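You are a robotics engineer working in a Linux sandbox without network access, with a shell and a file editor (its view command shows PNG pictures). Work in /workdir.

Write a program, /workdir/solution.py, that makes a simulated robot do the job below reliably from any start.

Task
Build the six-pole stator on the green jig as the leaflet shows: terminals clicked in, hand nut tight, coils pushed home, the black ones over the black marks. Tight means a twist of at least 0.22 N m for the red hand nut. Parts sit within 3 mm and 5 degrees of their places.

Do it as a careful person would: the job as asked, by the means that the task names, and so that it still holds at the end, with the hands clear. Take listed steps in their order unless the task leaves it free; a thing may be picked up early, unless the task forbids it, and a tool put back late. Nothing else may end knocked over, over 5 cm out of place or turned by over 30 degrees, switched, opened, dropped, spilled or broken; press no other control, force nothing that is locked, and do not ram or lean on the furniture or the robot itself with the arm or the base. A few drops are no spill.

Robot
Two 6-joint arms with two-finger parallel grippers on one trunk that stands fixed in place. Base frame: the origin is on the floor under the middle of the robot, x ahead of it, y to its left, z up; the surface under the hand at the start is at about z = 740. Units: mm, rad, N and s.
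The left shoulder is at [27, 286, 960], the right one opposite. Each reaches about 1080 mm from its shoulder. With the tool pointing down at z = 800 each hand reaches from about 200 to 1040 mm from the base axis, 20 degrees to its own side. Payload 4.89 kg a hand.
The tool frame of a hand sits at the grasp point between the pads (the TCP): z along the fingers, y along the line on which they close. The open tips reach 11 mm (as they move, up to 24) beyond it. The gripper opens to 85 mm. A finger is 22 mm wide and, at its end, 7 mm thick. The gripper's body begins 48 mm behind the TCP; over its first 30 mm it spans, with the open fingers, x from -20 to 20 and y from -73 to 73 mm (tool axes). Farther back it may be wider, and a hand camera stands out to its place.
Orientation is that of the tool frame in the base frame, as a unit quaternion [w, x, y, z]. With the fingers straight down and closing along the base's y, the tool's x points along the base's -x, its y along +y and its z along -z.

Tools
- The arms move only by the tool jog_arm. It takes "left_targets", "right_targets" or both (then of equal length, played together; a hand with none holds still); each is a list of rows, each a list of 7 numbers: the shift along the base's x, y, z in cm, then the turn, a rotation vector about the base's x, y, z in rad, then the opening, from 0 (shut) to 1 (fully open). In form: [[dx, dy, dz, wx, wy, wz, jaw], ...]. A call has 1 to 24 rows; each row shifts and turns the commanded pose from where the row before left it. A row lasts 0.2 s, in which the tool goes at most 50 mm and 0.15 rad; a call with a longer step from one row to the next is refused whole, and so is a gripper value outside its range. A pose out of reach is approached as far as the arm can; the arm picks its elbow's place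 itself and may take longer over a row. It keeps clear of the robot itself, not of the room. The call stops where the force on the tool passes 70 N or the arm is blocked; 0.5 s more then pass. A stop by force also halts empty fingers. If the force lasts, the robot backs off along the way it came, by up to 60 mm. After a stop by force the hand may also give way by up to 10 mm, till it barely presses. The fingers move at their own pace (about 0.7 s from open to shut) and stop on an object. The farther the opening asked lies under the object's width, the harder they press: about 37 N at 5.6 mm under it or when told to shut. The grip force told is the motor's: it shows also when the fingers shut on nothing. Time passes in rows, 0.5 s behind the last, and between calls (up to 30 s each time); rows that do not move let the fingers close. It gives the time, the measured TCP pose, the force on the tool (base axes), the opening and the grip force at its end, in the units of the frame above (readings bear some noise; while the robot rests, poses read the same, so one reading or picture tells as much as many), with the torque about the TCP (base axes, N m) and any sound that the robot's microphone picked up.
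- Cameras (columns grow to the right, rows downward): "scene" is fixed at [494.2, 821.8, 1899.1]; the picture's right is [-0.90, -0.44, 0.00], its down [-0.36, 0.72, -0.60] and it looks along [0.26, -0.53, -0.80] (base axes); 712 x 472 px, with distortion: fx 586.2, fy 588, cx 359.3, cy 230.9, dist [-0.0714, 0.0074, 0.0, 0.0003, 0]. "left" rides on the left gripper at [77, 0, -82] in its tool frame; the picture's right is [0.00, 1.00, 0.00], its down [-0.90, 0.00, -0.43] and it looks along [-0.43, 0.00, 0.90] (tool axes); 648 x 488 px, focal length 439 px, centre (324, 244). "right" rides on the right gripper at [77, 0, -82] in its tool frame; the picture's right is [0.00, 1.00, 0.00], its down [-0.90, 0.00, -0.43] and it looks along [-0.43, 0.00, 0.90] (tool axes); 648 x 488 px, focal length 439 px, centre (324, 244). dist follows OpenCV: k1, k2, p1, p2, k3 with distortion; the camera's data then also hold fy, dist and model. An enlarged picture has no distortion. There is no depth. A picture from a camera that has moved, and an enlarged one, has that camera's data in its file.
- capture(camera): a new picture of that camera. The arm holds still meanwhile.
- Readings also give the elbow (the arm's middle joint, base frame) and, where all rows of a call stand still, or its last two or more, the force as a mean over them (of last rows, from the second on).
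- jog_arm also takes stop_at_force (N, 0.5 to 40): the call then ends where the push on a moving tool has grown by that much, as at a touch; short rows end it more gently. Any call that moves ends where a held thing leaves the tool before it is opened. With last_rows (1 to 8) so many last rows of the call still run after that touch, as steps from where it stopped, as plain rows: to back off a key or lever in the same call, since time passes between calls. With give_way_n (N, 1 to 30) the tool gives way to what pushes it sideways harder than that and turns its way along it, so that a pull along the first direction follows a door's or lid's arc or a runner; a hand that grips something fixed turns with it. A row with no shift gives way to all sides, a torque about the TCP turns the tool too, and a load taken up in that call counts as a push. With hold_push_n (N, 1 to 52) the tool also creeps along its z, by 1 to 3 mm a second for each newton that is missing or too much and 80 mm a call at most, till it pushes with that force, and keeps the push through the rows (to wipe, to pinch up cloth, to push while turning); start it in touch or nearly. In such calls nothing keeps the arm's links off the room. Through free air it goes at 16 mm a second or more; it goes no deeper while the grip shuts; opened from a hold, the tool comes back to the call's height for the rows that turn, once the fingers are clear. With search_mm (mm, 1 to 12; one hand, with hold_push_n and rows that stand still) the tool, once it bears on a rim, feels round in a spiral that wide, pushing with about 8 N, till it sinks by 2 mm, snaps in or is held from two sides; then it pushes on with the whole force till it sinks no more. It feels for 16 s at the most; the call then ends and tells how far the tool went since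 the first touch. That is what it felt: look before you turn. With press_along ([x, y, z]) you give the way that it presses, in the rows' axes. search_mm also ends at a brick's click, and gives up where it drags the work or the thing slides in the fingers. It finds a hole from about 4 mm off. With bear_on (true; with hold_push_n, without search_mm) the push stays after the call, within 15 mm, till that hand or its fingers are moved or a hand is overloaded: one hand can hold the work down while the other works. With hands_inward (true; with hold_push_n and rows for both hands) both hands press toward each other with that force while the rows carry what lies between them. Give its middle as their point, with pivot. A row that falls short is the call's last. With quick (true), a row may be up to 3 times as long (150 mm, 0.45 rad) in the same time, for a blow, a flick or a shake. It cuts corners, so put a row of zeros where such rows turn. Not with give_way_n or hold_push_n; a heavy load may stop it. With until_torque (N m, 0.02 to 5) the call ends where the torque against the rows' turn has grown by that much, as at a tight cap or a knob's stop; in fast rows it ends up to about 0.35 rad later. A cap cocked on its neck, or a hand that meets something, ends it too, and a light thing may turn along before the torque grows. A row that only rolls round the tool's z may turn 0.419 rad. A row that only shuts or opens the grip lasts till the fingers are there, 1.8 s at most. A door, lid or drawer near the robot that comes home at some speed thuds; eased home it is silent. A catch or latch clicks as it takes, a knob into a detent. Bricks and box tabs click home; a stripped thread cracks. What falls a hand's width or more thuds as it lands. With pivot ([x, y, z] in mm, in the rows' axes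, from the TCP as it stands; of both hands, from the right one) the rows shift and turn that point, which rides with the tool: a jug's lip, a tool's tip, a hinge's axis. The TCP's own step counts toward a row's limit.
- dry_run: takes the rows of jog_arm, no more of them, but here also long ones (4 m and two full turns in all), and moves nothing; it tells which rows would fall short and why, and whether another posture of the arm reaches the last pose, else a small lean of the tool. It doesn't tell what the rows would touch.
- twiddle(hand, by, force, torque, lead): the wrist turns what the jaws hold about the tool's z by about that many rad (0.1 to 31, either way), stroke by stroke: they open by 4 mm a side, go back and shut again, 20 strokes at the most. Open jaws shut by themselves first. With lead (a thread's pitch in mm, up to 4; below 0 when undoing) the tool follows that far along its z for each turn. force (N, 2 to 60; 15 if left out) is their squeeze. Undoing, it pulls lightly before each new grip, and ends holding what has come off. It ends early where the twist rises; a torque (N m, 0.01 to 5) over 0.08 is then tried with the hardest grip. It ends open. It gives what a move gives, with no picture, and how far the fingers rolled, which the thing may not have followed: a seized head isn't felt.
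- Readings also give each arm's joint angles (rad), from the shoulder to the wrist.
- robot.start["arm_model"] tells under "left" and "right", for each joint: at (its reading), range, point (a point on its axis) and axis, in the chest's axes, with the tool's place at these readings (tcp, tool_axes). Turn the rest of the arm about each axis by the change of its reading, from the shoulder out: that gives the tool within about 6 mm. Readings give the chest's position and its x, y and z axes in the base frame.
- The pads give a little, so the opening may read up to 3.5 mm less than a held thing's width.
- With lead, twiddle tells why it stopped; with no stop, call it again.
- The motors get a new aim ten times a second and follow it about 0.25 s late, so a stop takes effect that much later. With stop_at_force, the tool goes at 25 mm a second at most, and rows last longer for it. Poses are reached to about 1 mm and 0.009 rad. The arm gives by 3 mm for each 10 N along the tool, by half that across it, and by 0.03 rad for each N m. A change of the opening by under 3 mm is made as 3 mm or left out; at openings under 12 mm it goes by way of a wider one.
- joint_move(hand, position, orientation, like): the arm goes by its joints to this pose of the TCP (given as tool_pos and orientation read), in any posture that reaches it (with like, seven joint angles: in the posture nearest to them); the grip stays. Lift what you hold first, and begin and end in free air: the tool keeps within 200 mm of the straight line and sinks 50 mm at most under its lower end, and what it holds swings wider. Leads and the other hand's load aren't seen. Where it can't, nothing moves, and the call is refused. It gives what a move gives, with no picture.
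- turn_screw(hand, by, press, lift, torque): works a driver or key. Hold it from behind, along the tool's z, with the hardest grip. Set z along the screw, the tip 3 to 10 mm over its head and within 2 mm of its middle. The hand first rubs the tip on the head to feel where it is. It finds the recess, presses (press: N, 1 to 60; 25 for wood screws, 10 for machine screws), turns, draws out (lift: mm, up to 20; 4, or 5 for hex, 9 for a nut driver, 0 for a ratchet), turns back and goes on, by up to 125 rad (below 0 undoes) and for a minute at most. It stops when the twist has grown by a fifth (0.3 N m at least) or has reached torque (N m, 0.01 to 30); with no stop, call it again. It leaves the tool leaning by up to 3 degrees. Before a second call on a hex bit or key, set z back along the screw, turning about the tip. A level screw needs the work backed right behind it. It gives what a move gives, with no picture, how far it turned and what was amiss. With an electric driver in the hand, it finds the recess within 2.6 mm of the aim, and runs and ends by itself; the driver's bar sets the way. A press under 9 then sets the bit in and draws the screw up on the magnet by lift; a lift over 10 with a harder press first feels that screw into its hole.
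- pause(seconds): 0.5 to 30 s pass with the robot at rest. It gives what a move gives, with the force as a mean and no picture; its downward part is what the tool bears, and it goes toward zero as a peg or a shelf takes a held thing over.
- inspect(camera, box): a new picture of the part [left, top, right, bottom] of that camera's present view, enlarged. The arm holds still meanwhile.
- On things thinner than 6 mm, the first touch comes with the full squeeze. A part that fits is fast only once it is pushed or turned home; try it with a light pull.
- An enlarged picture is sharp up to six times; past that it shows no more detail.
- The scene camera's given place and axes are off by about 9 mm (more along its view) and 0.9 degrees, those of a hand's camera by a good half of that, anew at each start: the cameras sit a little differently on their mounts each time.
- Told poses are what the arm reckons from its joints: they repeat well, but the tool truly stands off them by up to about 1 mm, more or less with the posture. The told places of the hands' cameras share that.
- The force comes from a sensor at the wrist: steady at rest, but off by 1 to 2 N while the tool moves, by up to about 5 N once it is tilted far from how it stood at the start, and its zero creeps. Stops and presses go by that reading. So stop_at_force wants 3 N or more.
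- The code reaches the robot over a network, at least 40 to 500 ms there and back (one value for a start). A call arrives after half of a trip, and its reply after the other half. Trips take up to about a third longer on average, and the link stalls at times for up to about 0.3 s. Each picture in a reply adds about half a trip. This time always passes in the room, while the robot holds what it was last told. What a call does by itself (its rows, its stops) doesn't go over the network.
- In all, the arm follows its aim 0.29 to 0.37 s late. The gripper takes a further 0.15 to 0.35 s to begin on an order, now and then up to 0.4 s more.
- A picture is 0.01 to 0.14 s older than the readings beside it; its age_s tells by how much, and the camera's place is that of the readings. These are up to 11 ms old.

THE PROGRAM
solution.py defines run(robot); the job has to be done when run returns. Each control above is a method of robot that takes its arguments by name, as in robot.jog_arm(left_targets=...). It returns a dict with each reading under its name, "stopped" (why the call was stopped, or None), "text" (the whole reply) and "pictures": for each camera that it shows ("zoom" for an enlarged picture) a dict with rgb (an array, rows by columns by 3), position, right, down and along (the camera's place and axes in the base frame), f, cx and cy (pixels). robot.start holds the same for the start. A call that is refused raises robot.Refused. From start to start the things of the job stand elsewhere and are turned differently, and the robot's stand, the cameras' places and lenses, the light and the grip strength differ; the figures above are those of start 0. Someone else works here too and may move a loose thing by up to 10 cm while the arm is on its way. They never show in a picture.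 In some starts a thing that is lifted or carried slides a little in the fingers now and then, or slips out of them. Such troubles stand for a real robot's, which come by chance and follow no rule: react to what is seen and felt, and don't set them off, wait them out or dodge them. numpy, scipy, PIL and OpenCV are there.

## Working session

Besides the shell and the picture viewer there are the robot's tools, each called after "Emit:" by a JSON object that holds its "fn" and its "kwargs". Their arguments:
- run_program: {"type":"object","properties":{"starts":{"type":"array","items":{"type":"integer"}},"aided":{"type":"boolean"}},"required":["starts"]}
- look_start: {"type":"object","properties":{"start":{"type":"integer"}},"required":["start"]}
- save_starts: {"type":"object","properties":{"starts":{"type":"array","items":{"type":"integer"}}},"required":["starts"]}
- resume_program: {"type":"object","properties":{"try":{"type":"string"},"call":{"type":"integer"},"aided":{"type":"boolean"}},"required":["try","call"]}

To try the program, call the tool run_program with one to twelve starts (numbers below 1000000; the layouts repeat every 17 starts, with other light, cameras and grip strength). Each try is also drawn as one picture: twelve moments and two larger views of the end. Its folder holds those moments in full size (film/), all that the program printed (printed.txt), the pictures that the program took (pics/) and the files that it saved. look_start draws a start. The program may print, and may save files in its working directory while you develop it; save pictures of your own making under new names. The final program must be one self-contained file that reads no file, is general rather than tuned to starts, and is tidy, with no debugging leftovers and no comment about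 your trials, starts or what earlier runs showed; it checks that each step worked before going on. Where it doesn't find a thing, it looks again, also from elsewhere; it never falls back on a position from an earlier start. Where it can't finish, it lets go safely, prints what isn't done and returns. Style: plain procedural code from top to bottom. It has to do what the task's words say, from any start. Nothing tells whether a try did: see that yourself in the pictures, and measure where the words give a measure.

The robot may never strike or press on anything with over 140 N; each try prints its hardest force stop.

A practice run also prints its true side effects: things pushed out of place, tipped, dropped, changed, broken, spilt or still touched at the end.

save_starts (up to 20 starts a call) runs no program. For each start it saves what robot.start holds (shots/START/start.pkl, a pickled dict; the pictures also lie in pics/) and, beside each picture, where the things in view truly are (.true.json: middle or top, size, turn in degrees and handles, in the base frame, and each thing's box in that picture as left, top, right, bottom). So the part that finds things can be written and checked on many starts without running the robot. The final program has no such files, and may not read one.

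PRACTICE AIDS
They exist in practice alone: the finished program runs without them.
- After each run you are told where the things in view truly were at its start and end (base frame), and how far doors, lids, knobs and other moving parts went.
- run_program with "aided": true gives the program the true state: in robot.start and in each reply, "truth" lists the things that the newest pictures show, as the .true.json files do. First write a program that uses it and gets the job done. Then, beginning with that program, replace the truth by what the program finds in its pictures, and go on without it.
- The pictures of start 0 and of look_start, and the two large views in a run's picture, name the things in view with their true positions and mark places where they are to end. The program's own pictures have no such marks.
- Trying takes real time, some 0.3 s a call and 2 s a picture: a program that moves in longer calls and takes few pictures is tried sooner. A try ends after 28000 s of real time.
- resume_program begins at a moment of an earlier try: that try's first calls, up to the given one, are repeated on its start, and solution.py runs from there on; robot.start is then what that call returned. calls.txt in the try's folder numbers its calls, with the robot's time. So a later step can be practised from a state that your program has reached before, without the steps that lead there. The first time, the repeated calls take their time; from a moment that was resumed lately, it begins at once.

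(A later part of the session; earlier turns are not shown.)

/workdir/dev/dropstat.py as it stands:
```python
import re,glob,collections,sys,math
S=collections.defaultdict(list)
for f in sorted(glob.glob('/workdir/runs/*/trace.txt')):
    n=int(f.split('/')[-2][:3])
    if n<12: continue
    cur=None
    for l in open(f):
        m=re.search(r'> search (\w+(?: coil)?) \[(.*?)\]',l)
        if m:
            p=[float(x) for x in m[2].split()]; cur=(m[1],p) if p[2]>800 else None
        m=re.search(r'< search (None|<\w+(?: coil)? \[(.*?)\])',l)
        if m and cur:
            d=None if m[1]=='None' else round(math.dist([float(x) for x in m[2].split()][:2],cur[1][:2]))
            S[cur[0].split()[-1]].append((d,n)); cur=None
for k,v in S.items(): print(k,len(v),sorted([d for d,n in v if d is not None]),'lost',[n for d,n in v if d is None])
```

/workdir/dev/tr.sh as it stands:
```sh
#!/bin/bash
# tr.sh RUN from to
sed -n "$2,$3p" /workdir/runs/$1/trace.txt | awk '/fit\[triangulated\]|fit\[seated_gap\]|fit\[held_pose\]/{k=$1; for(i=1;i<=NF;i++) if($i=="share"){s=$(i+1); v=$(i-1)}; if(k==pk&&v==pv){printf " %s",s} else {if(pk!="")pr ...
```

Emit:
{"fn": "run_program", "kwargs": {"starts": [44,66,26,28,29,30,32,34,36,38], "aided": true}}

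```text
start 44: the program ran to its end; ended at 2499 s after 845 calls; force stops 0; side effects: none; picture: runs/037_start44/film.png
truly, at the start (base frame, mm): lamination pack middle [790.0, 335.0, 756.0], turned -78.0 degrees; lamination pack middle [820.0, 480.0, 756.0], turned -110.0 degrees; lamination pack middle [940.0, 395.0, 756.0], turned -82.0 degrees; copper rivet middle [709.0, 279.0, 752.0], turned -64.0 degrees; copper rivet middle [899.0, 167.0, 752.0], turned -108.0 degrees; copper rivet middle [860.0, -107.0, 752.0], turned -22.0 degrees; copper coil middle [859.0, 10.0, 754.0], turned -3.0 degrees; copper coil middle [637.0, 168.0, 754.0], turned -111.0 degrees; black coil middle [942.0, -248.0, 754.0], turned -14.0 degrees; copper coil middle [676.0, 51.0, 754.0], turned 43.0 degrees; copper coil middle [699.0, 128.0, 754.0], turned -70.0 degrees; black coil middle [923.0, 77.0, 754.0], turned -26.0 degrees; terminal plate middle [855.0, -210.0, 757.0], turned -75.0 degrees; clamp collar middle [674.0, -92.0, 750.0], turned -105.0 degrees; brass terminal middle [905.0, 252.0, 744.0], turned -161.0 degrees; brass terminal middle [987.0, 55.0, 744.0], turned 83.0 degrees
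truly, at the end (base frame, mm): lamination pack middle [820.0, 150.0, 791.0], turned -90.0 degrees; lamination pack middle [820.0, 150.0, 782.0], turned -90.0 degrees; lamination pack middle [820.0, 150.0, 787.0], turned -90.0 degrees; copper rivet middle [809.0, 168.0, 786.0], turned -115.0 degrees; copper rivet middle [809.0, 131.0, 786.0], turned 54.0 degrees; copper coil middle [853.0, 131.0, 786.0], turned -30.0 degrees; copper coil middle [787.0, 168.0, 786.0], turned 150.0 degrees; black coil middle [821.0, 188.0, 786.0], turned -90.0 degrees; copper coil middle [787.0, 131.0, 786.0], turned 30.0 degrees; copper coil middle [854.0, 168.0, 786.0], turned 30.0 degrees; black coil middle [820.0, 111.0, 786.0], turned -90.0 degrees; terminal plate middle [820.0, 150.0, 797.0], turned -91.0 degrees; clamp collar middle [819.0, 149.0, 810.0], turned -127.0 degrees; brass terminal middle [798.0, 150.0, 804.0], turned 90.0 degrees; brass terminal middle [830.0, 131.0, 804.0], turned 164.0 degrees; red hand nut middle [820.0, 150.0, 830.0], turned -152.0 degrees
The stator is built.

start 66: the program ran to its end; ended at 2155 s after 837 calls; force stops 0; side effects: none; picture: runs/037_start66/film.png
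truly, at the start (base frame, mm): lamination pack middle [740.0, 335.0, 756.0], turned -78.0 degrees; lamination pack middle [770.0, 480.0, 756.0], turned -110.0 degrees; lamination pack middle [890.0, 395.0, 756.0], turned -82.0 degrees; copper rivet middle [878.0, 182.0, 752.0], turned -126.0 degrees; copper rivet middle [670.0, 163.0, 752.0], turned 136.0 degrees; copper rivet middle [908.0, 141.0, 752.0], turned -95.0 degrees; copper coil middle [744.0, -59.0, 754.0], turned -78.0 degrees; copper coil middle [598.0, -5.0, 754.0], turned -87.0 degrees; black coil middle [687.0, -112.0, 754.0], turned 137.0 degrees; copper coil middle [653.0, 12.0, 754.0], turned 160.0 degrees; copper coil middle [825.0, -284.0, 754.0], turned 96.0 degrees; black coil middle [886.0, -177.0, 754.0], turned 169.0 degrees; terminal plate middle [805.0, -210.0, 757.0], turned -75.0 degrees; clamp collar middle [899.0, 98.0, 750.0], turned -137.0 degrees; brass terminal middle [646.0, 119.0, 744.0], turned -89.0 degrees; brass terminal middle [636.0, 195.0, 744.0], turned -89.0 degrees
truly, at the end (base frame, mm): lamination pack middle [770.0, 150.0, 791.0], turned -90.0 degrees; lamination pack middle [770.0, 149.0, 782.0], turned -90.0 degrees; lamination pack middle [770.0, 150.0, 787.0], turned -90.0 degrees; copper rivet middle [760.0, 131.0, 786.0], turned 132.0 degrees; copper rivet middle [760.0, 168.0, 786.0], turned 98.0 degrees; copper rivet middle [792.0, 150.0, 786.0], turned -129.0 degrees; copper coil middle [803.0, 169.0, 786.0], turned 30.0 degrees; copper coil middle [804.0, 131.0, 786.0], turned -30.0 degrees; black coil middle [770.0, 188.0, 786.0], turned 90.0 degrees; copper coil middle [737.0, 169.0, 786.0], turned 150.0 degrees; copper coil middle [737.0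, 131.0, 786.0], turned -150.0 degrees; black coil middle [771.0, 111.0, 786.0], turned -90.0 degrees; terminal plate middle [770.0, 150.0, 797.0], turned -89.0 degrees; clamp collar middle [770.0, 151.0, 810.0], turned -147.0 degrees; brass terminal middle [749.0, 150.0, 804.0], turned 163.0 degrees; brass terminal middle [781.0, 131.0, 804.0], turned 150.0 degrees
The stator is built.

start 26: the program ran to its end; ended at 1988 s after 698 calls; force stops 0; side effects: none; picture: runs/037_start26/film.png
truly, at the start (base frame, mm): lamination pack middle [590.0, 335.0, 756.0], turned -78.0 degrees; lamination pack middle [620.0, 480.0, 756.0], turned -110.0 degrees; lamination pack middle [740.0, 395.0, 756.0], turned -82.0 degrees; copper rivet middle [510.0, 201.0, 752.0], turned -119.0 degrees; copper rivet middle [608.0, -80.0, 752.0], turned -144.0 degrees; copper rivet middle [813.0, 14.0, 752.0], turned -175.0 degrees; copper coil middle [507.0, -88.0, 754.0], turned 113.0 degrees; copper coil middle [738.0, -166.0, 754.0], turned -93.0 degrees; black coil middle [799.0, -47.0, 754.0], turned 8.0 degrees; copper coil middle [708.0, 292.0, 754.0], turned -70.0 degrees; copper coil middle [717.0, -326.0, 754.0], turned -105.0 degrees; black coil middle [616.0, 18.0, 754.0], turned 33.0 degrees; terminal plate middle [655.0, -210.0, 757.0], turned -75.0 degrees; clamp collar middle [454.0, -159.0, 750.0], turned 56.0 degrees; brass terminal middle [631.0, -39.0, 744.0], turned 83.0 degrees; brass terminal middle [475.0, 125.0, 744.0], turned -170.0 degrees
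truly, at the end (base frame, mm): lamination pack middle [620.0, 150.0, 782.0], turned -90.0 degrees; lamination pack middle [620.0, 150.0, 791.0], turned -90.0 degrees; lamination pack middle [620.0, 150.0, 787.0], turned -90.0 degrees; copper rivet middle [609.0, 131.0, 786.0], turned -67.0 degrees; copper rivet middle [609.0, 168.0, 786.0], turned -129.0 degrees; copper coil middle [587.0, 130.0, 786.0], turned -150.0 degrees; copper coil middle [653.0, 131.0, 786.0], turned -30.0 degrees; black coil middle [619.0, 188.0, 786.0], turned -90.0 degrees; copper coil middle [586.0, 168.0, 786.0], turned -30.0 degrees; copper coil middle [653.0, 168.0, 786.0], turned -150.0 degrees; black coil middle [620.0, 111.0, 786.0], turned -90.0 degrees; terminal plate middle [620.0, 150.0, 797.0], turned -91.0 degrees; clamp collar middle [619.0, 150.0, 810.0], turned 84.0 degrees; brass terminal middle [598.0, 150.0, 804.0], turned 167.0 degrees; brass terminal middle [630.0, 131.0, 804.0], turned 147.0 degrees; red hand nut middle [620.0, 150.0, 830.0], turned 157.0 degrees
The stator is built.

start 28: the program ran to its end; ended at 2042 s after 742 calls; force stops 0; side effects: none; picture: runs/037_start28/film.png
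truly, at the start (base frame, mm): lamination pack middle [690.0, 385.0, 756.0], turned -78.0 degrees; lamination pack middle [720.0, 530.0, 756.0], turned -110.0 degrees; lamination pack middle [840.0, 445.0, 756.0], turned -82.0 degrees; copper rivet middle [604.0, 390.0, 752.0], turned -93.0 degrees; copper rivet middle [915.0, 122.0, 752.0], turned -93.0 degrees; copper rivet middle [917.0, 81.0, 752.0], turned 152.0 degrees; copper coil middle [757.0, 71.0, 754.0], turned -173.0 degrees; copper coil middle [886.0, -86.0, 754.0], turned -47.0 degrees; black coil middle [654.0, 21.0, 754.0], turned -101.0 degrees; copper coil middle [589.0, 200.0, 754.0], turned -120.0 degrees; copper coil middle [803.0, 350.0, 754.0], turned -47.0 degrees; black coil middle [639.0, -104.0, 754.0], turned 90.0 degrees; terminal plate middle [755.0, -160.0, 757.0], turned -75.0 degrees; clamp collar middle [768.0, -82.0, 750.0], turned 91.0 degrees; brass terminal middle [721.0, -36.0, 744.0], turned 30.0 degrees; brass terminal middle [818.0, -94.0, 744.0], turned -173.0 degrees
truly, at the end (base frame, mm): lamination pack middle [720.0, 200.0, 787.0], turned -90.0 degrees; lamination pack middle [720.0, 200.0, 782.0], turned -90.0 degrees; lamination pack middle [720.0, 200.0, 791.0], turned -90.0 degrees; copper rivet middle [710.0, 182.0, 786.0], turned -70.0 degrees; copper rivet middle [710.0, 219.0, 786.0], turned 134.0 degrees; copper coil middle [754.0, 219.0, 786.0], turned -150.0 degrees; copper coil middle [754.0, 182.0, 786.0], turned 150.0 degrees; black coil middle [720.0, 162.0, 786.0], turned 90.0 degrees; copper coil middle [687.0, 181.0, 786.0], turned -150.0 degrees; copper coil middle [687.0, 219.0, 786.0], turned -30.0 degrees; black coil middle [720.0,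 239.0, 786.0], turned 90.0 degrees; terminal plate middle [720.0, 200.0, 797.0], turned -90.0 degrees; clamp collar middle [720.0, 200.0, 810.0], turned -76.0 degrees; brass terminal middle [731.0, 219.0, 804.0], turned -18.0 degrees; brass terminal middle [731.0, 182.0, 804.0], turned 155.0 degrees; brass terminal middle [699.0, 200.0, 804.0], turned -123.0 degrees
The stator is built.

start 29: the program ran to its end; ended at 1854 s after 752 calls; force stops 0; side effects: none; picture: runs/037_start29/film.png
truly, at the start (base frame, mm): lamination pack middle [740.0, 285.0, 756.0], turned -78.0 degrees; lamination pack middle [770.0, 430.0, 756.0], turned -110.0 degrees; lamination pack middle [890.0, 345.0, 756.0], turned -82.0 degrees; copper rivet middle [870.0, 201.0, 752.0], turned -28.0 degrees; copper rivet middle [852.0, 25.0, 752.0], turned -140.0 degrees; copper rivet middle [625.0, 73.0, 752.0], turned -40.0 degrees; copper coil middle [890.0, -239.0, 754.0], turned -30.0 degrees; copper coil middle [573.0, -21.0, 754.0], turned -65.0 degrees; black coil middle [774.0, -21.0, 754.0], turned -53.0 degrees; copper coil middle [906.0, -315.0, 754.0], turned 19.0 degrees; copper coil middle [827.0, -168.0, 754.0], turned 97.0 degrees; black coil middle [928.0, -174.0, 754.0], turned -94.0 degrees; terminal plate middle [805.0, -260.0, 757.0], turned -75.0 degrees; clamp collar middle [898.0, 38.0, 750.0], turned 51.0 degrees; brass terminal middle [850.0, -56.0, 749.0], turned -86.0 degrees; brass terminal middle [900.0, 104.0, 744.0], turned -83.0 degrees
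truly, at the end (base frame, mm): lamination pack middle [770.0, 100.0, 787.0], turned -90.0 degrees; lamination pack middle [770.0, 100.0, 782.0], turned -90.0 degrees; lamination pack middle [770.0, 100.0, 791.0], turned -90.0 degrees; copper rivet middle [791.0, 100.0, 786.0], turned -27.0 degrees; copper rivet middle [759.0, 81.0, 786.0], turned -109.0 degrees; copper rivet middle [759.0, 118.0, 786.0], turned -42.0 degrees; copper coil middle [803.0, 81.0, 786.0], turned -30.0 degrees; copper coil middle [736.0, 119.0, 786.0], turned -30.0 degrees; black coil middle [769.0, 62.0, 786.0], turned -90.0 degrees; copper coil middle [736.0, 81.0, 786.0], turned 30.0 degrees; copper coil middle [803.0, 119.0, 786.0], turned 30.0 degrees; black coil middle [769.0, 138.0, 786.0], turned 90.0 degrees; terminal plate middle [770.0, 100.0, 797.0], turned -90.0 degrees; clamp collar middle [770.0, 100.0, 810.0], turned 61.0 degrees; brass terminal middle [748.0, 100.0, 804.0], turned -179.0 degrees; brass terminal middle [780.0, 81.0, 804.0], turned 147.0 degrees
The stator is built.

start 30: the program ran to its end; ended at 1890 s after 698 calls; force stops 0; side effects: none; picture: runs/037_start30/film.png
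truly, at the start (base frame, mm): lamination pack middle [640.0, 235.0, 756.0], turned -78.0 degrees; lamination pack middle [670.0, 380.0, 756.0], turned -110.0 degrees; lamination pack middle [790.0, 295.0, 756.0], turned -82.0 degrees; copper rivet middle [914.0, 289.0, 752.0], turned -110.0 degrees; copper rivet middle [471.0, 13.0, 752.0], turned -85.0 degrees; copper rivet middle [615.0, -137.0, 752.0], turned 136.0 degrees; copper coil middle [764.0, 149.0, 754.0], turned 10.0 degrees; copper coil middle [555.0, 28.0, 754.0], turned 101.0 degrees; black coil middle [691.0, -102.0, 754.0], turned -133.0 degrees; copper coil middle [423.0, -217.0, 754.0], turned 151.0 degrees; copper coil middle [471.0, 120.0, 754.0], turned 157.0 degrees; black coil middle [823.0, -224.0, 754.0], turned -137.0 degrees; terminal plate middle [705.0, -310.0, 757.0], turned -75.0 degrees; clamp collar middle [792.0, 57.0, 750.0], turned 36.0 degrees; brass terminal middle [527.0, 68.0, 744.0], turned -172.0 degrees; brass terminal middle [835.0, -319.0, 744.0], turned 178.0 degrees
truly, at the end (base frame, mm): lamination pack middle [670.0, 50.0, 791.0], turned -90.0 degrees; lamination pack middle [670.0, 50.0, 782.0], turned -90.0 degrees; lamination pack middle [670.0, 50.0, 787.0], turned -90.0 degrees; copper rivet middle [659.0, 32.0, 786.0], turned -17.0 degrees; copper rivet middle [660.0, 69.0, 786.0], turned 135.0 degrees; copper coil middle [637.0, 69.0, 786.0], turned -30.0 degrees; copper coil middle [637.0, 31.0, 786.0], turned -150.0 degrees; black coil middle [670.0, 88.0, 786.0], turned 90.0 degrees; copper coil middle [703.0, 69.0, 786.0], turned -150.0 degrees; copper coil middle [703.0, 31.0, 786.0], turned 150.0 degrees; black coil middle [670.0, 12.0,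 786.0], turned -90.0 degrees; terminal plate middle [670.0, 50.0, 797.0], turned -90.0 degrees; clamp collar middle [670.0, 50.0, 810.0], turned 15.0 degrees; brass terminal middle [680.0, 32.0, 804.0], turned 152.0 degrees; brass terminal middle [648.0, 50.0, 804.0], turned 47.0 degrees; red hand nut middle [670.0, 50.0, 830.0], turned 29.0 degrees
The stator is built.

start 32: the program ran to its end; ended at 2057 s after 764 calls; force stops 0; side effects: none; picture: runs/037_start32/film.png
truly, at the start (base frame, mm): lamination pack middle [740.0, 335.0, 756.0], turned -78.0 degrees; lamination pack middle [770.0, 480.0, 756.0], turned -110.0 degrees; lamination pack middle [890.0, 395.0, 756.0], turned -82.0 degrees; copper rivet middle [878.0, 182.0, 752.0], turned -126.0 degrees; copper rivet middle [670.0, 163.0, 752.0], turned 136.0 degrees; copper rivet middle [908.0, 141.0, 752.0], turned -95.0 degrees; copper coil middle [744.0, -59.0, 754.0], turned -78.0 degrees; copper coil middle [598.0, -5.0, 754.0], turned -87.0 degrees; black coil middle [687.0, -112.0, 754.0], turned 137.0 degrees; copper coil middle [653.0, 12.0, 754.0], turned 160.0 degrees; copper coil middle [825.0, -284.0, 754.0], turned 96.0 degrees; black coil middle [886.0, -177.0, 754.0], turned 169.0 degrees; terminal plate middle [805.0, -210.0, 757.0], turned -75.0 degrees; clamp collar middle [899.0, 98.0, 750.0], turned -137.0 degrees; brass terminal middle [646.0, 119.0, 744.0], turned -89.0 degrees; brass terminal middle [636.0, 195.0, 744.0], turned -89.0 degrees
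truly, at the end (base frame, mm): lamination pack middle [770.0, 150.0, 787.0], turned -90.0 degrees; lamination pack middle [770.0, 150.0, 782.0], turned -90.0 degrees; lamination pack middle [770.0, 150.0, 791.0], turned -90.0 degrees; copper rivet middle [759.0, 168.0, 786.0], turned 4.0 degrees; copper rivet middle [760.0, 132.0, 786.0], turned -30.0 degrees; copper coil middle [737.0, 132.0, 786.0], turned 30.0 degrees; copper coil middle [804.0, 169.0, 786.0], turned 30.0 degrees; black coil middle [770.0, 112.0, 786.0], turned 90.0 degrees; copper coil middle [803.0, 131.0, 786.0], turned 150.0 degrees; copper coil middle [737.0, 169.0, 786.0], turned 150.0 degrees; black coil middle [770.0, 188.0, 786.0], turned 90.0 degrees; terminal plate middle [770.0, 150.0, 797.0], turned -90.0 degrees; clamp collar middle [770.0, 150.0, 810.0], turned -143.0 degrees; brass terminal middle [780.0, 169.0, 804.0], turned -153.0 degrees; brass terminal middle [748.0, 150.0, 804.0], turned 167.0 degrees; red hand nut middle [770.0, 150.0, 830.0], turned 99.0 degrees
The stator is built.

start 34: the program ran to its end; ended at 2263 s after 840 calls; force stops 0; side effects: none; picture: runs/037_start34/film.png
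truly, at the start (base frame, mm): lamination pack middle [790.0, 285.0, 756.0], turned -78.0 degrees; lamination pack middle [820.0, 430.0, 756.0], turned -110.0 degrees; lamination pack middle [940.0, 345.0, 756.0], turned -82.0 degrees; copper rivet middle [923.0, 127.0, 752.0], turned 12.0 degrees; copper rivet middle [985.0, 36.0, 752.0], turned 134.0 degrees; copper rivet middle [732.0, 189.0, 752.0], turned 177.0 degrees; copper coil middle [795.0, -59.0, 754.0], turned -180.0 degrees; copper coil middle [715.0, 68.0, 754.0], turned 167.0 degrees; black coil middle [718.0, -260.0, 754.0], turned -88.0 degrees; copper coil middle [884.0, 235.0, 754.0], turned -149.0 degrees; copper coil middle [807.0, -168.0, 754.0], turned 84.0 degrees; black coil middle [1032.0, -149.0, 754.0], turned 109.0 degrees; terminal plate middle [855.0, -260.0, 757.0], turned -75.0 degrees; clamp collar middle [847.0, -7.0, 750.0], turned 55.0 degrees; brass terminal middle [705.0, -144.0, 744.0], turned -64.0 degrees; brass terminal middle [799.0, -121.0, 744.0], turned 44.0 degrees
truly, at the end (base frame, mm): lamination pack middle [820.0, 99.0, 787.0], turned -90.0 degrees; lamination pack middle [819.0, 100.0, 782.0], turned -90.0 degrees; lamination pack middle [820.0, 100.0, 791.0], turned -90.0 degrees; copper rivet middle [809.0, 118.0, 786.0], turned 10.0 degrees; copper rivet middle [809.0, 81.0, 786.0], turned -139.0 degrees; copper coil middle [787.0, 119.0, 786.0], turned 150.0 degrees; copper coil middle [853.0, 81.0, 786.0], turned 150.0 degrees; black coil middle [820.0, 138.0, 786.0], turned -90.0 degrees; copper coil middle [786.0, 81.0, 786.0], turned -150.0 degrees; copper coil middle [853.0, 118.0, 786.0], turned 30.0 degrees; black coil middle [820.0, 61.0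, 786.0], turned -90.0 degrees; terminal plate middle [820.0, 100.0, 797.0], turned -92.0 degrees; clamp collar middle [820.0, 100.0, 810.0], turned 91.0 degrees; brass terminal middle [830.0, 81.0, 804.0], turned 152.0 degrees; brass terminal middle [831.0, 118.0, 804.0], turned -170.0 degrees; brass terminal middle [798.0, 100.0, 804.0], turned -117.0 degrees
The stator is built.

start 36: the program ran to its end; ended at 1979 s after 789 calls; force stops 0; side effects: none; picture: runs/037_start36/film.png
truly, at the start (base frame, mm): lamination pack middle [690.0, 235.0, 756.0], turned -78.0 degrees; lamination pack middle [720.0, 380.0, 756.0], turned -110.0 degrees; lamination pack middle [840.0, 295.0, 756.0], turned -82.0 degrees; copper rivet middle [839.0, -228.0, 752.0], turned -44.0 degrees; copper rivet middle [511.0, -6.0, 752.0], turned -69.0 degrees; copper rivet middle [827.0, 2.0, 752.0], turned 179.0 degrees; copper coil middle [750.0, -207.0, 754.0], turned 130.0 degrees; copper coil middle [602.0, 132.0, 754.0], turned -28.0 degrees; black coil middle [882.0, -229.0, 754.0], turned -33.0 degrees; copper coil middle [816.0, 203.0, 754.0], turned 114.0 degrees; copper coil middle [605.0, 29.0, 754.0], turned -94.0 degrees; black coil middle [674.0, -228.0, 754.0], turned -161.0 degrees; terminal plate middle [755.0, -310.0, 757.0], turned -75.0 degrees; clamp collar middle [692.0, -120.0, 750.0], turned -18.0 degrees; brass terminal middle [838.0, 39.0, 744.0], turned -17.0 degrees; brass terminal middle [741.0, 143.0, 744.0], turned -60.0 degrees
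truly, at the end (base frame, mm): lamination pack middle [720.0, 50.0, 787.0], turned -90.0 degrees; lamination pack middle [720.0, 50.0, 782.0], turned -90.0 degrees; lamination pack middle [720.0, 50.0, 791.0], turned -90.0 degrees; copper rivet middle [709.0, 68.0, 786.0], turned -71.0 degrees; copper rivet middle [709.0, 32.0, 786.0], turned 74.0 degrees; copper coil middle [687.0, 69.0, 786.0], turned 150.0 degrees; copper coil middle [687.0, 30.0, 786.0], turned 30.0 degrees; black coil middle [720.0, 88.0, 786.0], turned 90.0 degrees; copper coil middle [753.0, 69.0, 786.0], turned -150.0 degrees; black coil middle [719.0, 12.0, 786.0], turned 90.0 degrees; terminal plate middle [720.0, 50.0, 797.0], turned -90.0 degrees; clamp collar middle [720.0, 50.0, 810.0], turned 127.0 degrees; brass terminal middle [698.0, 50.0, 804.0], turned 178.0 degrees; brass terminal middle [730.0, 69.0, 804.0], turned -151.0 degrees; red hand nut middle [720.0, 50.0, 830.0], turned -82.0 degrees; magnet cage middle [720.0, -700.0, 753.0], turned -90.0 degrees
The stator is built.

start 38: the program ran to its end; ended at 2155 s after 796 calls; force stops 0; side effects: none; picture: runs/037_start38/film.png
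truly, at the start (base frame, mm): lamination pack middle [690.0, 235.0, 756.0], turned -78.0 degrees; lamination pack middle [720.0, 380.0, 756.0], turned -110.0 degrees; lamination pack middle [840.0, 295.0, 756.0], turned -82.0 degrees; copper rivet middle [896.0, 101.0, 757.0], turned -117.0 degrees; copper rivet middle [635.0, 107.0, 752.0], turned -28.0 degrees; copper rivet middle [749.0, -143.0, 752.0], turned 78.0 degrees; copper coil middle [595.0, -31.0, 754.0], turned -125.0 degrees; copper coil middle [513.0, -116.0, 754.0], turned 58.0 degrees; black coil middle [915.0, -313.0, 754.0], turned 13.0 degrees; copper coil middle [567.0, 111.0, 754.0], turned 80.0 degrees; copper coil middle [874.0, -45.0, 754.0], turned -57.0 degrees; black coil middle [742.0, -233.0, 754.0], turned 49.0 degrees; terminal plate middle [755.0, -310.0, 757.0], turned -75.0 degrees; clamp collar middle [635.0, -125.0, 750.0], turned 127.0 degrees; brass terminal middle [935.0, -155.0, 744.0], turned 40.0 degrees; brass terminal middle [674.0, -72.0, 744.0], turned 160.0 degrees
truly, at the end (base frame, mm): lamination pack middle [720.0, 50.0, 791.0], turned -90.0 degrees; lamination pack middle [720.0, 50.0, 782.0], turned -90.0 degrees; lamination pack middle [720.0, 50.0, 787.0], turned -90.0 degrees; copper rivet middle [709.0, 32.0, 786.0], turned -62.0 degrees; copper rivet middle [709.0, 68.0, 786.0], turned -49.0 degrees; copper rivet middle [741.0, 50.0, 786.0], turned 79.0 degrees; copper coil middle [687.0, 68.0, 786.0], turned 150.0 degrees; copper coil middle [754.0, 31.0, 786.0], turned 150.0 degrees; black coil middle [720.0, 88.0, 786.0], turned 90.0 degrees; copper coil middle [754.0, 69.0, 786.0], turned -150.0 degrees; copper coil middle [687.0, 31.0, 786.0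], turned 30.0 degrees; black coil middle [720.0, 12.0, 786.0], turned 90.0 degrees; terminal plate middle [720.0, 50.0, 797.0], turned -90.0 degrees; clamp collar middle [720.0, 50.0, 810.0], turned 151.0 degrees; brass terminal middle [731.0, 68.0, 804.0], turned -159.0 degrees; brass terminal middle [698.0, 50.0, 804.0], turned -63.0 degrees
The stator is built.
```

```bash
cd /workdir; python3 dev/sum.py runs/037_start*/ | grep -v "stops so far" | grep -v "build pl/" | grep -v "seated_gap (1\.\|< pick_up False\|> search" | cut -c1-150; python3 dev/dropstat.py
```

```text
== runs/037_start26/ The stator is built.
 L292 [6:plate] ! dropping plate [  31. -313.   28.]
 L591 [10:collar] ! dropping collar [ -82. -131.   25.]
 L656 [11:nut] ! dropping nut [ 90. -65.  25.]
 L672 [11:nut] < stray_on_work <nut [725.1  97.4 750.7] up[ 0. -0. -1.] s1.00 rise-0.22> cpu34
 L684 [11:nut] ! plan <nut [725.1  97.4 750.7] up[ 0. -0. -1.] s1.00 rise-0.22> rel [106. -52. -30.] shift pl/0436.pkl
 L1017 [16:copper coil] ! dropping copper coil [48. 54. 99.]
 L1018 [16:copper coil] #625 jog_arm left pos[667.4, 203.7, 898.9] open 35.7 None heard: thud
 L1031 [16:copper coil] < stray_on_work <copper coil [666.7 202.7 766.7] up[ 0. -0.  1.] s1.00 rise-0.42> cpu42
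== runs/037_start28/ The stator is built.
 L92 [1:pack] ! dropping pack [-45. 131.  23.]
 L330 [6:plate] ! dropping plate [  32. -254.   28.]
 L337 [6:plate] < examine None cpu11
 L338 [6:plate] < stray_on_work None cpu20
 L750 [10:collar] ! dropping collar [  23. -180.   25.]
 L826 [11:nut] ! dropping nut [  97. -170.   24.]
 L899 [12:black coil] ! dropping black coil [-24. -66.  99.]
 L900 [12:black coil] #511 jog_arm left pos[695.3, 134.3, 899.8] open 35.5 None heard: thud
 L911 [12:black coil] < stray_on_work <black coil [695.3 136.1 768. ] up[ 0. -0.  1.] s1.00 rise-0.71> cpu41
 L923 [12:black coil] #530 jog_arm left pos[720.6, 133.9, 900.4] open 17.0 row 5 left: the held thing left the tool
 L926 [12:black coil] < slide_in False cpu0
 L934 [12:black coil] < seated_gap None cpu0
 L941 [12:black coil] < seated_gap None cpu0
 L948 [12:black coil] < seated_gap None cpu0
 L955 [12:black coil] < seated_gap None cpu0
 L956 [12:black coil] < finish False cpu1
 L966 [12:black coil] < stray_on_work <black coil [648.3  41.8 756. ] up[-0.  0.  1.] s1.00 rise-0.04> cpu28
== runs/037_start29/ The stator is built.
 L128 [2:pack] ! dropping pack [ 82. 205.  23.]
 L316 [6:plate] ! dropping plate [  33. -299.   28.]
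 L630 [10:collar] ! dropping collar [121. -52.  25.]
 L817 [13:black coil] < slide_in False cpu0
 L892 [14:copper coil] ! dropping copper coil [  70. -257.   26.]
 L988 [15:copper coil] < slide_in False cpu1
 L1057 [16:copper coil] ! dropping copper coil [-111.  -57.   26.]
 L1070 [16:copper coil] < stray_on_work <copper coil [659.3  42.9 755.5] up[ 0. -0.  1.] s1.00 rise-0.31> cpu39
== runs/037_start30/ The stator is built.
 L296 [6:plate] ! dropping plate [  19. -215.   28.]
 L446 [8:terminal] ! dropping terminal [ -87. -124.   17.]
 L678 [10:collar] ! dropping collar [67. 12. 99.]
 L679 [10:collar] #406 jog_arm left pos[737.7, 61.5, 899.2] open 40.5 None heard: thud
 L690 [10:collar] < stray_on_work <collar [737.3  62.3 763.1] up[0. 0. 1.] s1.00 rise-0.30> cpu16
 L747 [11:nut] ! dropping nut [ 207. -193.   99.]
 L818 [12:black coil] ! dropping black coil [ 131. -234.   27.]
== runs/037_start32/ The stator is built.
 L129 [2:pack] ! dropping pack [ 63. 132.  24.]
 L231 [4:rivet] ! dropping rivet [58. 33. 35.]
 L243 [4:rivet] < stray_on_work <rivet [826.  183.3 764.4] up[-0. -0.  1.] s1.00 rise0.02> cpu20
 L341 [6:plate] ! dropping plate [  47. -259.   28.]
 L403 [7:terminal] ! dropping terminal [-85.  50.  17.]
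 L416 [7:terminal] < stray_on_work <terminal [719.5 244.4 744.8] up[ 1. -0. -0.] s1.00 rise0.22> cpu16
 L426 [7:terminal] ! plan <terminal [719.5 244.4 744.8] up[ 1. -0. -0.] s1.00 rise0.22> rel [-49.  94. -36.] shift pl/0304.pkl
 L684 [10:collar] ! dropping collar [102. -69.  25.]
 L696 [10:collar] < stray_on_work <collar [873.6  95.6 750.4] up[-0.  0.  1.] s1.00 rise0.09> cpu14
 L759 [11:nut] ! dropping nut [  68. -196.   25.]
 L831 [12:black coil] ! dropping black coil [ -34. -116.   26.]
 L844 [12:black coil] < stray_on_work <black coil [733.6  32.8 754.9] up[-0. -0.  1.] s1.00 rise-0.29> cpu39
 L1000 [15:copper coil] ! dropping copper coil [-123. -113.   27.]
== runs/037_start34/ The stator is built.
 L211 [4:rivet] ! dropping rivet [58. 12. 35.]
 L223 [4:rivet] < stray_on_work <rivet [881.2 112.  763.5] up[-0.  0.  1.] s1.00 rise0.17> cpu19
 L321 [6:plate] ! dropping plate [  21. -227.   28.]
 L495 [8:terminal] ! dropping terminal [-25. -95.  17.]
 L509 [8:terminal] < stray_on_work <terminal [755.9 -21.5 743.9] up[ 1.  0. -0.] s1.00 rise-0.02> cpu15
 L626 [9:terminal] ! dropping terminal [ 88. -12.  20.]
 L639 [9:terminal] < stray_on_work <terminal [910.8  84.1 743.9] up[ 1.  0. -0.] s1.00 rise0.33> cpu18
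 L649 [9:terminal] ! plan <terminal [910.8  84.1 743.9] up[ 1.  0. -0.] s1.00 rise0.33> rel [ 92. -17. -36.] shift pl/0430.pkl
 L818 [11:nut] ! dropping nut [-73. -99.  25.]
 L830 [11:nut] < stray_on_work <nut [745.9   5.6 750. ] up[ 0. -0.  1.] s1.00 rise0.25> cpu28
 L901 [12:black coil] ! dropping black coil [ 158. -208.   28.]
 L1243 [17:copper coil] ! dropping copper coil [27. 58. 99.]
 L1244 [17:copper coil] #781 jog_arm left pos[846.9, 158.3, 897.4] open 34.7 None heard: thud
 L1256 [17:copper coil] < stray_on_work <copper coil [846.  159.6 766. ] up[-0. -0.  1.] s1.00 rise0.33> cpu48
 L1266 [17:copper coil] ! plan <copper coil [846.  159.6 766. ] up[-0. -0.  1.] s1.00 rise0.33> rel [ 27.  58. -14.] shift pl/0793.pkl
== runs/037_start36/ The stator is built.
 L135 [2:pack] #120 jog_arm left pos[719.8, 50.4, 863.4] open 54.8 row 9 left: the held thing left the tool
 L138 [2:pack] < slide_in False cpu0
 L146 [2:pack] < seated_gap None cpu0
 L153 [2:pack] < seated_gap None cpu0
 L160 [2:pack] < seated_gap None cpu0
 L167 [2:pack] < seated_gap None cpu0
 L168 [2:pack] < finish False cpu1
 L177 [2:pack] < stray_on_work <pack [728.4  51.7 801.2] up[ 0.06 -0.18  0.98] s1.00 rise0.00> cpu67
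 L311 [5:rivet] #225 jog_arm left pos[604.1, 12.4, 832.9] open 0.0 row 5 left: the held thing left the tool
 L314 [5:rivet] < slide_in False cpu0
 L325 [5:rivet] < stray_on_work <rivet [556.1   6.  744.7] up[0.99 0.   0.15] s1.00 rise-0.49> cpu7
 L391 [6:plate] ! dropping plate [  29. -179.   28.]
 L451 [7:terminal] ! plan <terminal [741.8 143.5 745.3] up[ 1. -0. -0.] s1.00 rise-0.45> rel [ 21.  93. -36.] shift pl/0318.pkl
 L761 [10:collar] ! dropping collar [ -32. -102.   25.]
 L773 [10:collar] < stray_on_work <collar [715.6 -51.8 756.9] up[ 1.  0. -0.] s1.00 rise0.68> cpu17
 L783 [10:collar] ! plan <collar [715.6 -51.8 756.9] up[ 1.  0. -0.] s1.00 rise0.68> rel [  -5. -102.  -24.] shift pl/0488.pkl
 L794 [10:collar] < stray_on_work <collar [715.5 -51.3 756.9] up[ 1. -0. -0.] s1.00 rise1.35> cpu15
 L804 [10:collar] ! plan <collar [715.5 -51.3 756.9] up[ 1. -0. -0.] s1.00 rise1.35> rel [  -5. -101.  -24.] shift pl/0501.pkl
 L876 [11:nut] ! plan <nut [681.5 -51.  755.9] up[-0.62  0.36  0.7 ] s1.00 rise-1.79> rel [ -39. -101.  -25.] shift pl/0546.p
 L1169 [16:copper coil] ! dropping copper coil [   6. -187.   26.]
== runs/037_start38/ The stator is built.
 L54 [0:pack] #72 jog_arm left pos[719.3, 48.9, 846.6] open 51.6 row 13 left: the held thing left the tool
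 L57 [0:pack] < slide_in False cpu0
 L65 [0:pack] < seated_gap None cpu0
 L72 [0:pack] < seated_gap None cpu0
 L80 [0:pack] < seated_gap None cpu0
 L87 [0:pack] < seated_gap None cpu0
 L88 [0:pack] < finish False cpu2
 L97 [0:pack] < stray_on_work <pack [722.7  45.7 796.9] up[-0.37 -0.39  0.84] s1.00 rise0.00> cpu63
 L148 [1:pack] ! dropping pack [ 94. 200.  23.]
 L169 [1:pack] #145 jog_arm left pos[756.9, 125.3, 864.4] open 54.5 row 7 left: the held thing left the tool
 L172 [1:pack] < slide_in False cpu0
 L183 [1:pack] < stray_on_work <pack [772.8 157.9 750.4] up[ 0.14 -0.01  0.99] s1.00 rise0.02> cpu59
 L397 [6:plate] ! dropping plate [   2. -248.   27.]
 L402 [6:plate] < examine None cpu9
 L406 [6:plate] < stray_on_work None cpu1
 L799 [11:nut] ! dropping nut [68. 12. 99.]
 L800 [11:nut] #531 jog_arm left pos[787.8, 60.5, 898.9] open 43.2 None heard: thud
 L811 [11:nut] < stray_on_work <nut [787.3  60.9 763.3] up[-0.  0.  1.] s1.00 rise-0.32> cpu31
 L1040 [15:copper coil] ! dropping copper coil [-94.  43.  26.]
 L1053 [15:copper coil] < stray_on_work <copper coil [607.5 184.9 750.8] up[ 1.  0. -0.] s1.00 rise-0.53> cpu29
== runs/037_start44/ The stator is built.
 L47 [0:pack] ! dropping pack [ -7. 153.  24.]
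 L135 [2:pack] < examine None cpu15
 L138 [2:pack] < stray_on_work None cpu1
 L154 [2:pack] ! dropping pack [-41. 126.  24.]
 L341 [6:plate] ! dropping plate [  31. -284.   28.]
 L447 [7:terminal] ! dropping terminal [ -62. -116.   17.]
 L529 [7:terminal] < seated_gap (2.13, 0.00) cpu0
 L815 [10:collar] ! dropping collar [-70. -73.  25.]
 L826 [10:collar] < stray_on_work <collar [731.5  52.5 756.7] up[ 1.  0. -0.] s1.00 rise-0.42> cpu14
 L916 [11:nut] ! dropping nut [  63. -108.   24.]
 L929 [11:nut] < stray_on_work <nut [882.5  39.9 751.2] up[-0.  0.  1.] s1.00 rise-0.17> cpu29
== runs/037_start66/ The stator is built.
 L87 [1:pack] ! dropping pack [ 90. 151.  23.]
 L186 [3:rivet] ! dropping rivet [115.  -6.  35.]
 L199 [3:rivet] < stray_on_work <rivet [888.1 152.2 744.8] up[ 0.99 -0.    0.15] s1.00 rise-0.07> cpu17
 L209 [3:rivet] ! plan <rivet [888.1 152.2 744.8] up[ 0.99 -0.    0.15] s1.00 rise-0.07> rel [118.   4. -36.] shift pl/0170.pk
 L343 [5:rivet] ! dropping rivet [81. 21. 35.]
 L356 [5:rivet] < stray_on_work <rivet [865.1 110.6 744.8] up[ 0.99 -0.    0.15] s1.00 rise-0.74> cpu18
 L385 [5:rivet] < stray_on_work <rivet [865.1 110.7 744.8] up[0.99 0.   0.15] s1.00 rise-0.80> cpu18
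 L414 [5:rivet] < stray_on_work <rivet [864.7 110.7 744.8] up[ 0.99 -0.    0.15] s1.00 rise0.20> cpu17
 L496 [6:plate] ! dropping plate [  27. -197.   28.]
 L645 [8:terminal] ! plan <terminal [704.2  56.7 745.4] up[ 1.  0. -0.] s1.00 rise0.13> rel [-66. -92. -36.] shift pl/0424.pkl
 L844 [10:collar] ! dropping collar [102. -58.  25.]
 L856 [10:collar] < stray_on_work <collar [871.9  89.3 751. ] up[ 0. -0.  1.] s1.00 rise-0.48> cpu14
 L866 [10:collar] < stray_on_work None cpu12
 L1151 [15:copper coil] ! dropping copper coil [-11. -92.  26.]
 L1164 [15:copper coil] < stray_on_work <copper coil [760.6  56.7 755.5] up[-0.  0.  1.] s1.00 rise0.43> cpu40
rivet 25 [0, 1, 1, 1, 4, 10, 15, 15, 16, 18, 31, 31, 31, 31, 50, 52, 54, 61, 62, 62, 67, 86, 103, 108, 108] lost []
coil 48 [0, 0, 0, 0, 0, 0, 0, 0, 0, 1, 1, 1, 2, 2, 3, 17, 30, 31, 36, 36, 37, 41, 48, 58, 62, 63, 77, 82, 84, 86, 87, 90, 94, 95, 96, 101, 101, 115, 118, 119, 122, 122, 132, 133, 143, 162, 191, 335] lost []
terminal 29 [0, 1, 1, 8, 12, 12, 14, 14, 14, 14, 17, 21, 24, 29, 29, 29, 37, 37, 44, 51, 55, 56, 68, 84, 133, 136, 196] lost [34, 35]
pack 41 [1, 1, 1, 1, 1, 2, 4, 4, 5, 5, 6, 6, 6, 8, 8, 8, 10, 16, 23, 31, 37, 38, 47, 55, 60, 62, 63, 70, 72, 84, 97, 99, 101, 102, 107, 114, 121, 122, 129, 132, 239] lost []
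collar 12 [1, 1, 5, 14, 23, 26, 29, 52, 78, 127, 128, 154] lost []
plate 16 [0, 2, 2, 3, 3, 4, 6, 8, 9, 10, 22, 25, 42, 46, 53] lost [17]
nut 12 [1, 1, 1, 3, 21, 26, 43, 74, 103, 125, 143, 151] lost []
```

```bash
cd /workdir && dev/tr.sh 037_start66 364 376 200; echo ...; dev/tr.sh 037_start66 393 405 200; echo; dev/tr.sh 037_start29 803 830 200; echo; dev/tr.sh 037_start29 975 992 200; echo; dev/tr.sh 036_start63 815 830 200
```

```text
 < best_shift None cpu0
 < best_handover (<left w5.0 o18.0 c1.0 tilt0 tool[869. 105. 766.] G[22.3  0.   8.3]>, <None w9.4 oNone c0.0 tilt41 tool[601. -28. 848.] G[ 0.   0.  42.7]>, <right w9.4 o22.4 c1.0 tilt0 tool[760. 130.
 ! plan <rivet [865.1 110.6 744.8] up[ 0.99 -0.    0.15] s1.00 rise-0.74> rel [ 94. -38. -36.] build pl/0270.pkl
 > pick_up <rivet [865.1 110.6 744.8] up[ 0.99 -0.    0.15] s1.00 rise-0.74> <left w5.0 o18.0 c1.0 tilt0 tool[869. 105. 766.] G[22.3  0.   8.3]> t=617.2 call=270
  #273 left {'sf': 5.0} pos[868.6, 106.5, 783.9] F[0.3, 0.7, 0.7] open 18.0 g0.1 stop=stopped in row 9 (left hand): the force on the tool changed by as much as was asked
  #274 left {} pos[868.5, 106.5, 783.9] F[-0.2, 0.9, 0.2] open 18.0 g0.1  
 < pick_up False cpu0
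 > search rivet [865.05 110.61 744.8 ] t=628.6 call=275
  > stray_on_work rivet t=628.6 call=275
...
 < best_shift None cpu0
 < best_handover (<left w5.0 o18.0 c4.0 tilt0 tool[869. 105. 766.] G[22.3  0.   8.3]>, <None w9.4 oNone c0.0 tilt41 tool[601. -28. 848.] G[ 0.   0.  42.7]>, <right w9.4 o22.4 c1.0 tilt0 tool[760. 130.
 ! plan <rivet [865.1 110.7 744.8] up[0.99 0.   0.15] s1.00 rise-0.80> rel [ 94. -38. -36.] build pl/0286.pkl
 > pick_up <rivet [865.1 110.7 744.8] up[0.99 0.   0.15] s1.00 rise-0.80> <left w5.0 o18.0 c4.0 tilt0 tool[869. 105. 766.] G[22.3  0.   8.3]> t=666.4 call=286
  #289 left {'sf': 5.0} pos[868.9, 106.2, 783.9] F[0.4, 0.6, 1.0] open 17.6 g0.0 stop=stopped in row 9 (left hand): the force on the tool changed by as much as was asked
  #290 left {} pos[868.9, 106.2, 783.9] F[0.0, 0.5, 0.3] open 17.6 g0.1  
 < pick_up False cpu0
 > search rivet [865.06 110.69 744.8 ] t=678.1 call=291
  > stray_on_work rivet t=678.1 call=291

   fit[triangulated] v188 0.65 0.93 0.93
 < examine <black coil [ 926.2 -173.9  755.5] up[-0. -0.  1.] s1.00 rise-0.10> cpu3
 < best_move (<right w26.9 o39.9 c0.7 tilt0 tool[ 926. -174.  775.] G[ 0.   0.  19.9]>, <right w26.9 o39.9 c0.9 tilt0 tool[768. 145. 808.] G[ 0.   0.  19.9]>) cpu0
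 > pick_up <black coil [ 926.2 -173.9  755.5] up[-0. -0.  1.] s1.00 rise-0.10> <right w26.9 o39.9 c0.7 tilt0 tool[ 926. -174.  775.] G[ 0.   0.  19.9]> t=1273.9 call=513
  #517 right {'sf': 5.0} pos[928.4, -173.8, 774.7] F[-0.1, 1.3, -0.6] open 40.3 g0.0  
  #518 right {} pos[928.4, -173.8, 774.8] F[0.0, 1.1, -0.5] open 27.0 g19.0  
  #519 right {'sf': 15.0} pos[928.3, -173.9, 804.7] F[-0.3, 0.1, -1.1] open 27.0 g18.7  
 < pick_up True cpu0
  < line_up None cpu0
 < slide_in False cpu0
 > set_down <right w26.9 o39.9 c0.0 tilt0 tool[588. 100. 776.] G[ 0.   0.  19.9]> t=1295.4 call=520
   fit[held_pose] v190 0.91 0.90
   held v190 black coil 0.91 slid [ 0.1 -0.  -0.8] [ 0.1 -0.  -0.4]
  < true_grip [ 0.13  0.01 19.03] r[  -0.7 -180.    -0.2] cpu0
  #523 right {'sf': 4.0} pos[589.7, 100.5, 774.8] F[0.3, 0.7, -0.3] open 27.0 g18.7  
  #524 right {} pos[589.7, 100.5, 774.8] F[0.2, 0.6, -0.6] open 39.9 g0.0  
 < set_down None cpu0
 > examine <black coil [588.4  99.9 756.3] up[0. 0. 1.] s1.01 rise0.00> t=1306.7 call=525
   fit[triangulated] v193 0.94 0.63 0.94

   fit[triangulated] v223 0.97 0.65
 < examine <copper coil [ 825.3 -167.5  755.5] up[0. 0. 1.] s1.00 rise0.19> cpu2
 < best_move (<left w26.9 o39.9 c2.4 tilt30 tool[ 824. -158.  773.] G[ 9.9  0.  17.2]>, <left w26.9 o39.9 c2.7 tilt30 tool[816. 127. 805.] G[ 9.9  0.  17.2]>) cpu0
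 > pick_up <copper coil [ 825.3 -167.5  755.5] up[0. 0. 1.] s1.00 rise0.19> <left w26.9 o39.9 c2.4 tilt30 tool[ 824. -158.  773.] G[ 9.9  0.  17.2]> t=1534.6 call=624
  #629 left {'sf': 5.0} pos[825.8, -157.2, 772.5] F[1.4, -2.5, 0.7] open 40.3 g0.0  
  #630 left {} pos[825.8, -157.2, 772.4] F[1.6, -2.6, 0.9] open 27.0 g18.9  
  #631 left {'sf': 15.0} pos[825.7, -157.1, 802.1] F[1.3, -2.4, 0.1] open 27.0 g18.7  
 < pick_up True cpu0
  < line_up None cpu1
 < slide_in False cpu1
 > set_down <left w26.9 o39.9 c2.0 tilt30 tool[597.  95. 773.] G[ 9.9  0.  17.2]> t=1561.9 call=632
   fit[held_pose] v225 0.89 0.88

   fit[triangulated] v181 0.93 0.62
 < examine <copper coil [ 905.9 -315.4  755.6] up[ 0. -0.  1.] s1.00 rise-0.70> cpu4
 < best_move (<right w26.9 o39.9 c0.1 tilt0 tool[ 906. -315.  775.] G[ 0.   0.  19.9]>, <right w26.9 o39.9 c1.2 tilt0 tool[808.  77. 808.] G[ 0.   0.  19.9]>) cpu0
 > pick_up <copper coil [ 905.9 -315.4  755.6] up[ 0. -0.  1.] s1.00 rise-0.70> <right w26.9 o39.9 c0.1 tilt0 tool[ 906. -315.  775.] G[ 0.   0.  19.9]> t=1430.8 call=491
  #494 right {'sf': 5.0} pos[906.1, -314.2, 775.2] F[0.1, -0.8, -0.5] open 40.4 g0.2  
  #495 right {} pos[906.0, -314.2, 775.3] F[-0.4, -0.9, -0.7] open 26.8 g33.3  
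  #496 right {'sf': 15.0} pos[905.9, -314.3, 804.5] F[-0.7, -1.2, -1.2] open 26.8 g33.3  
 < pick_up True cpu0
  < line_up None cpu0
 < slide_in False cpu0
 > set_down <right w26.9 o39.9 c0.0 tilt0 tool[589.  99. 776.] G[ 0.   0.  19.9]> t=1452.4 call=497
```

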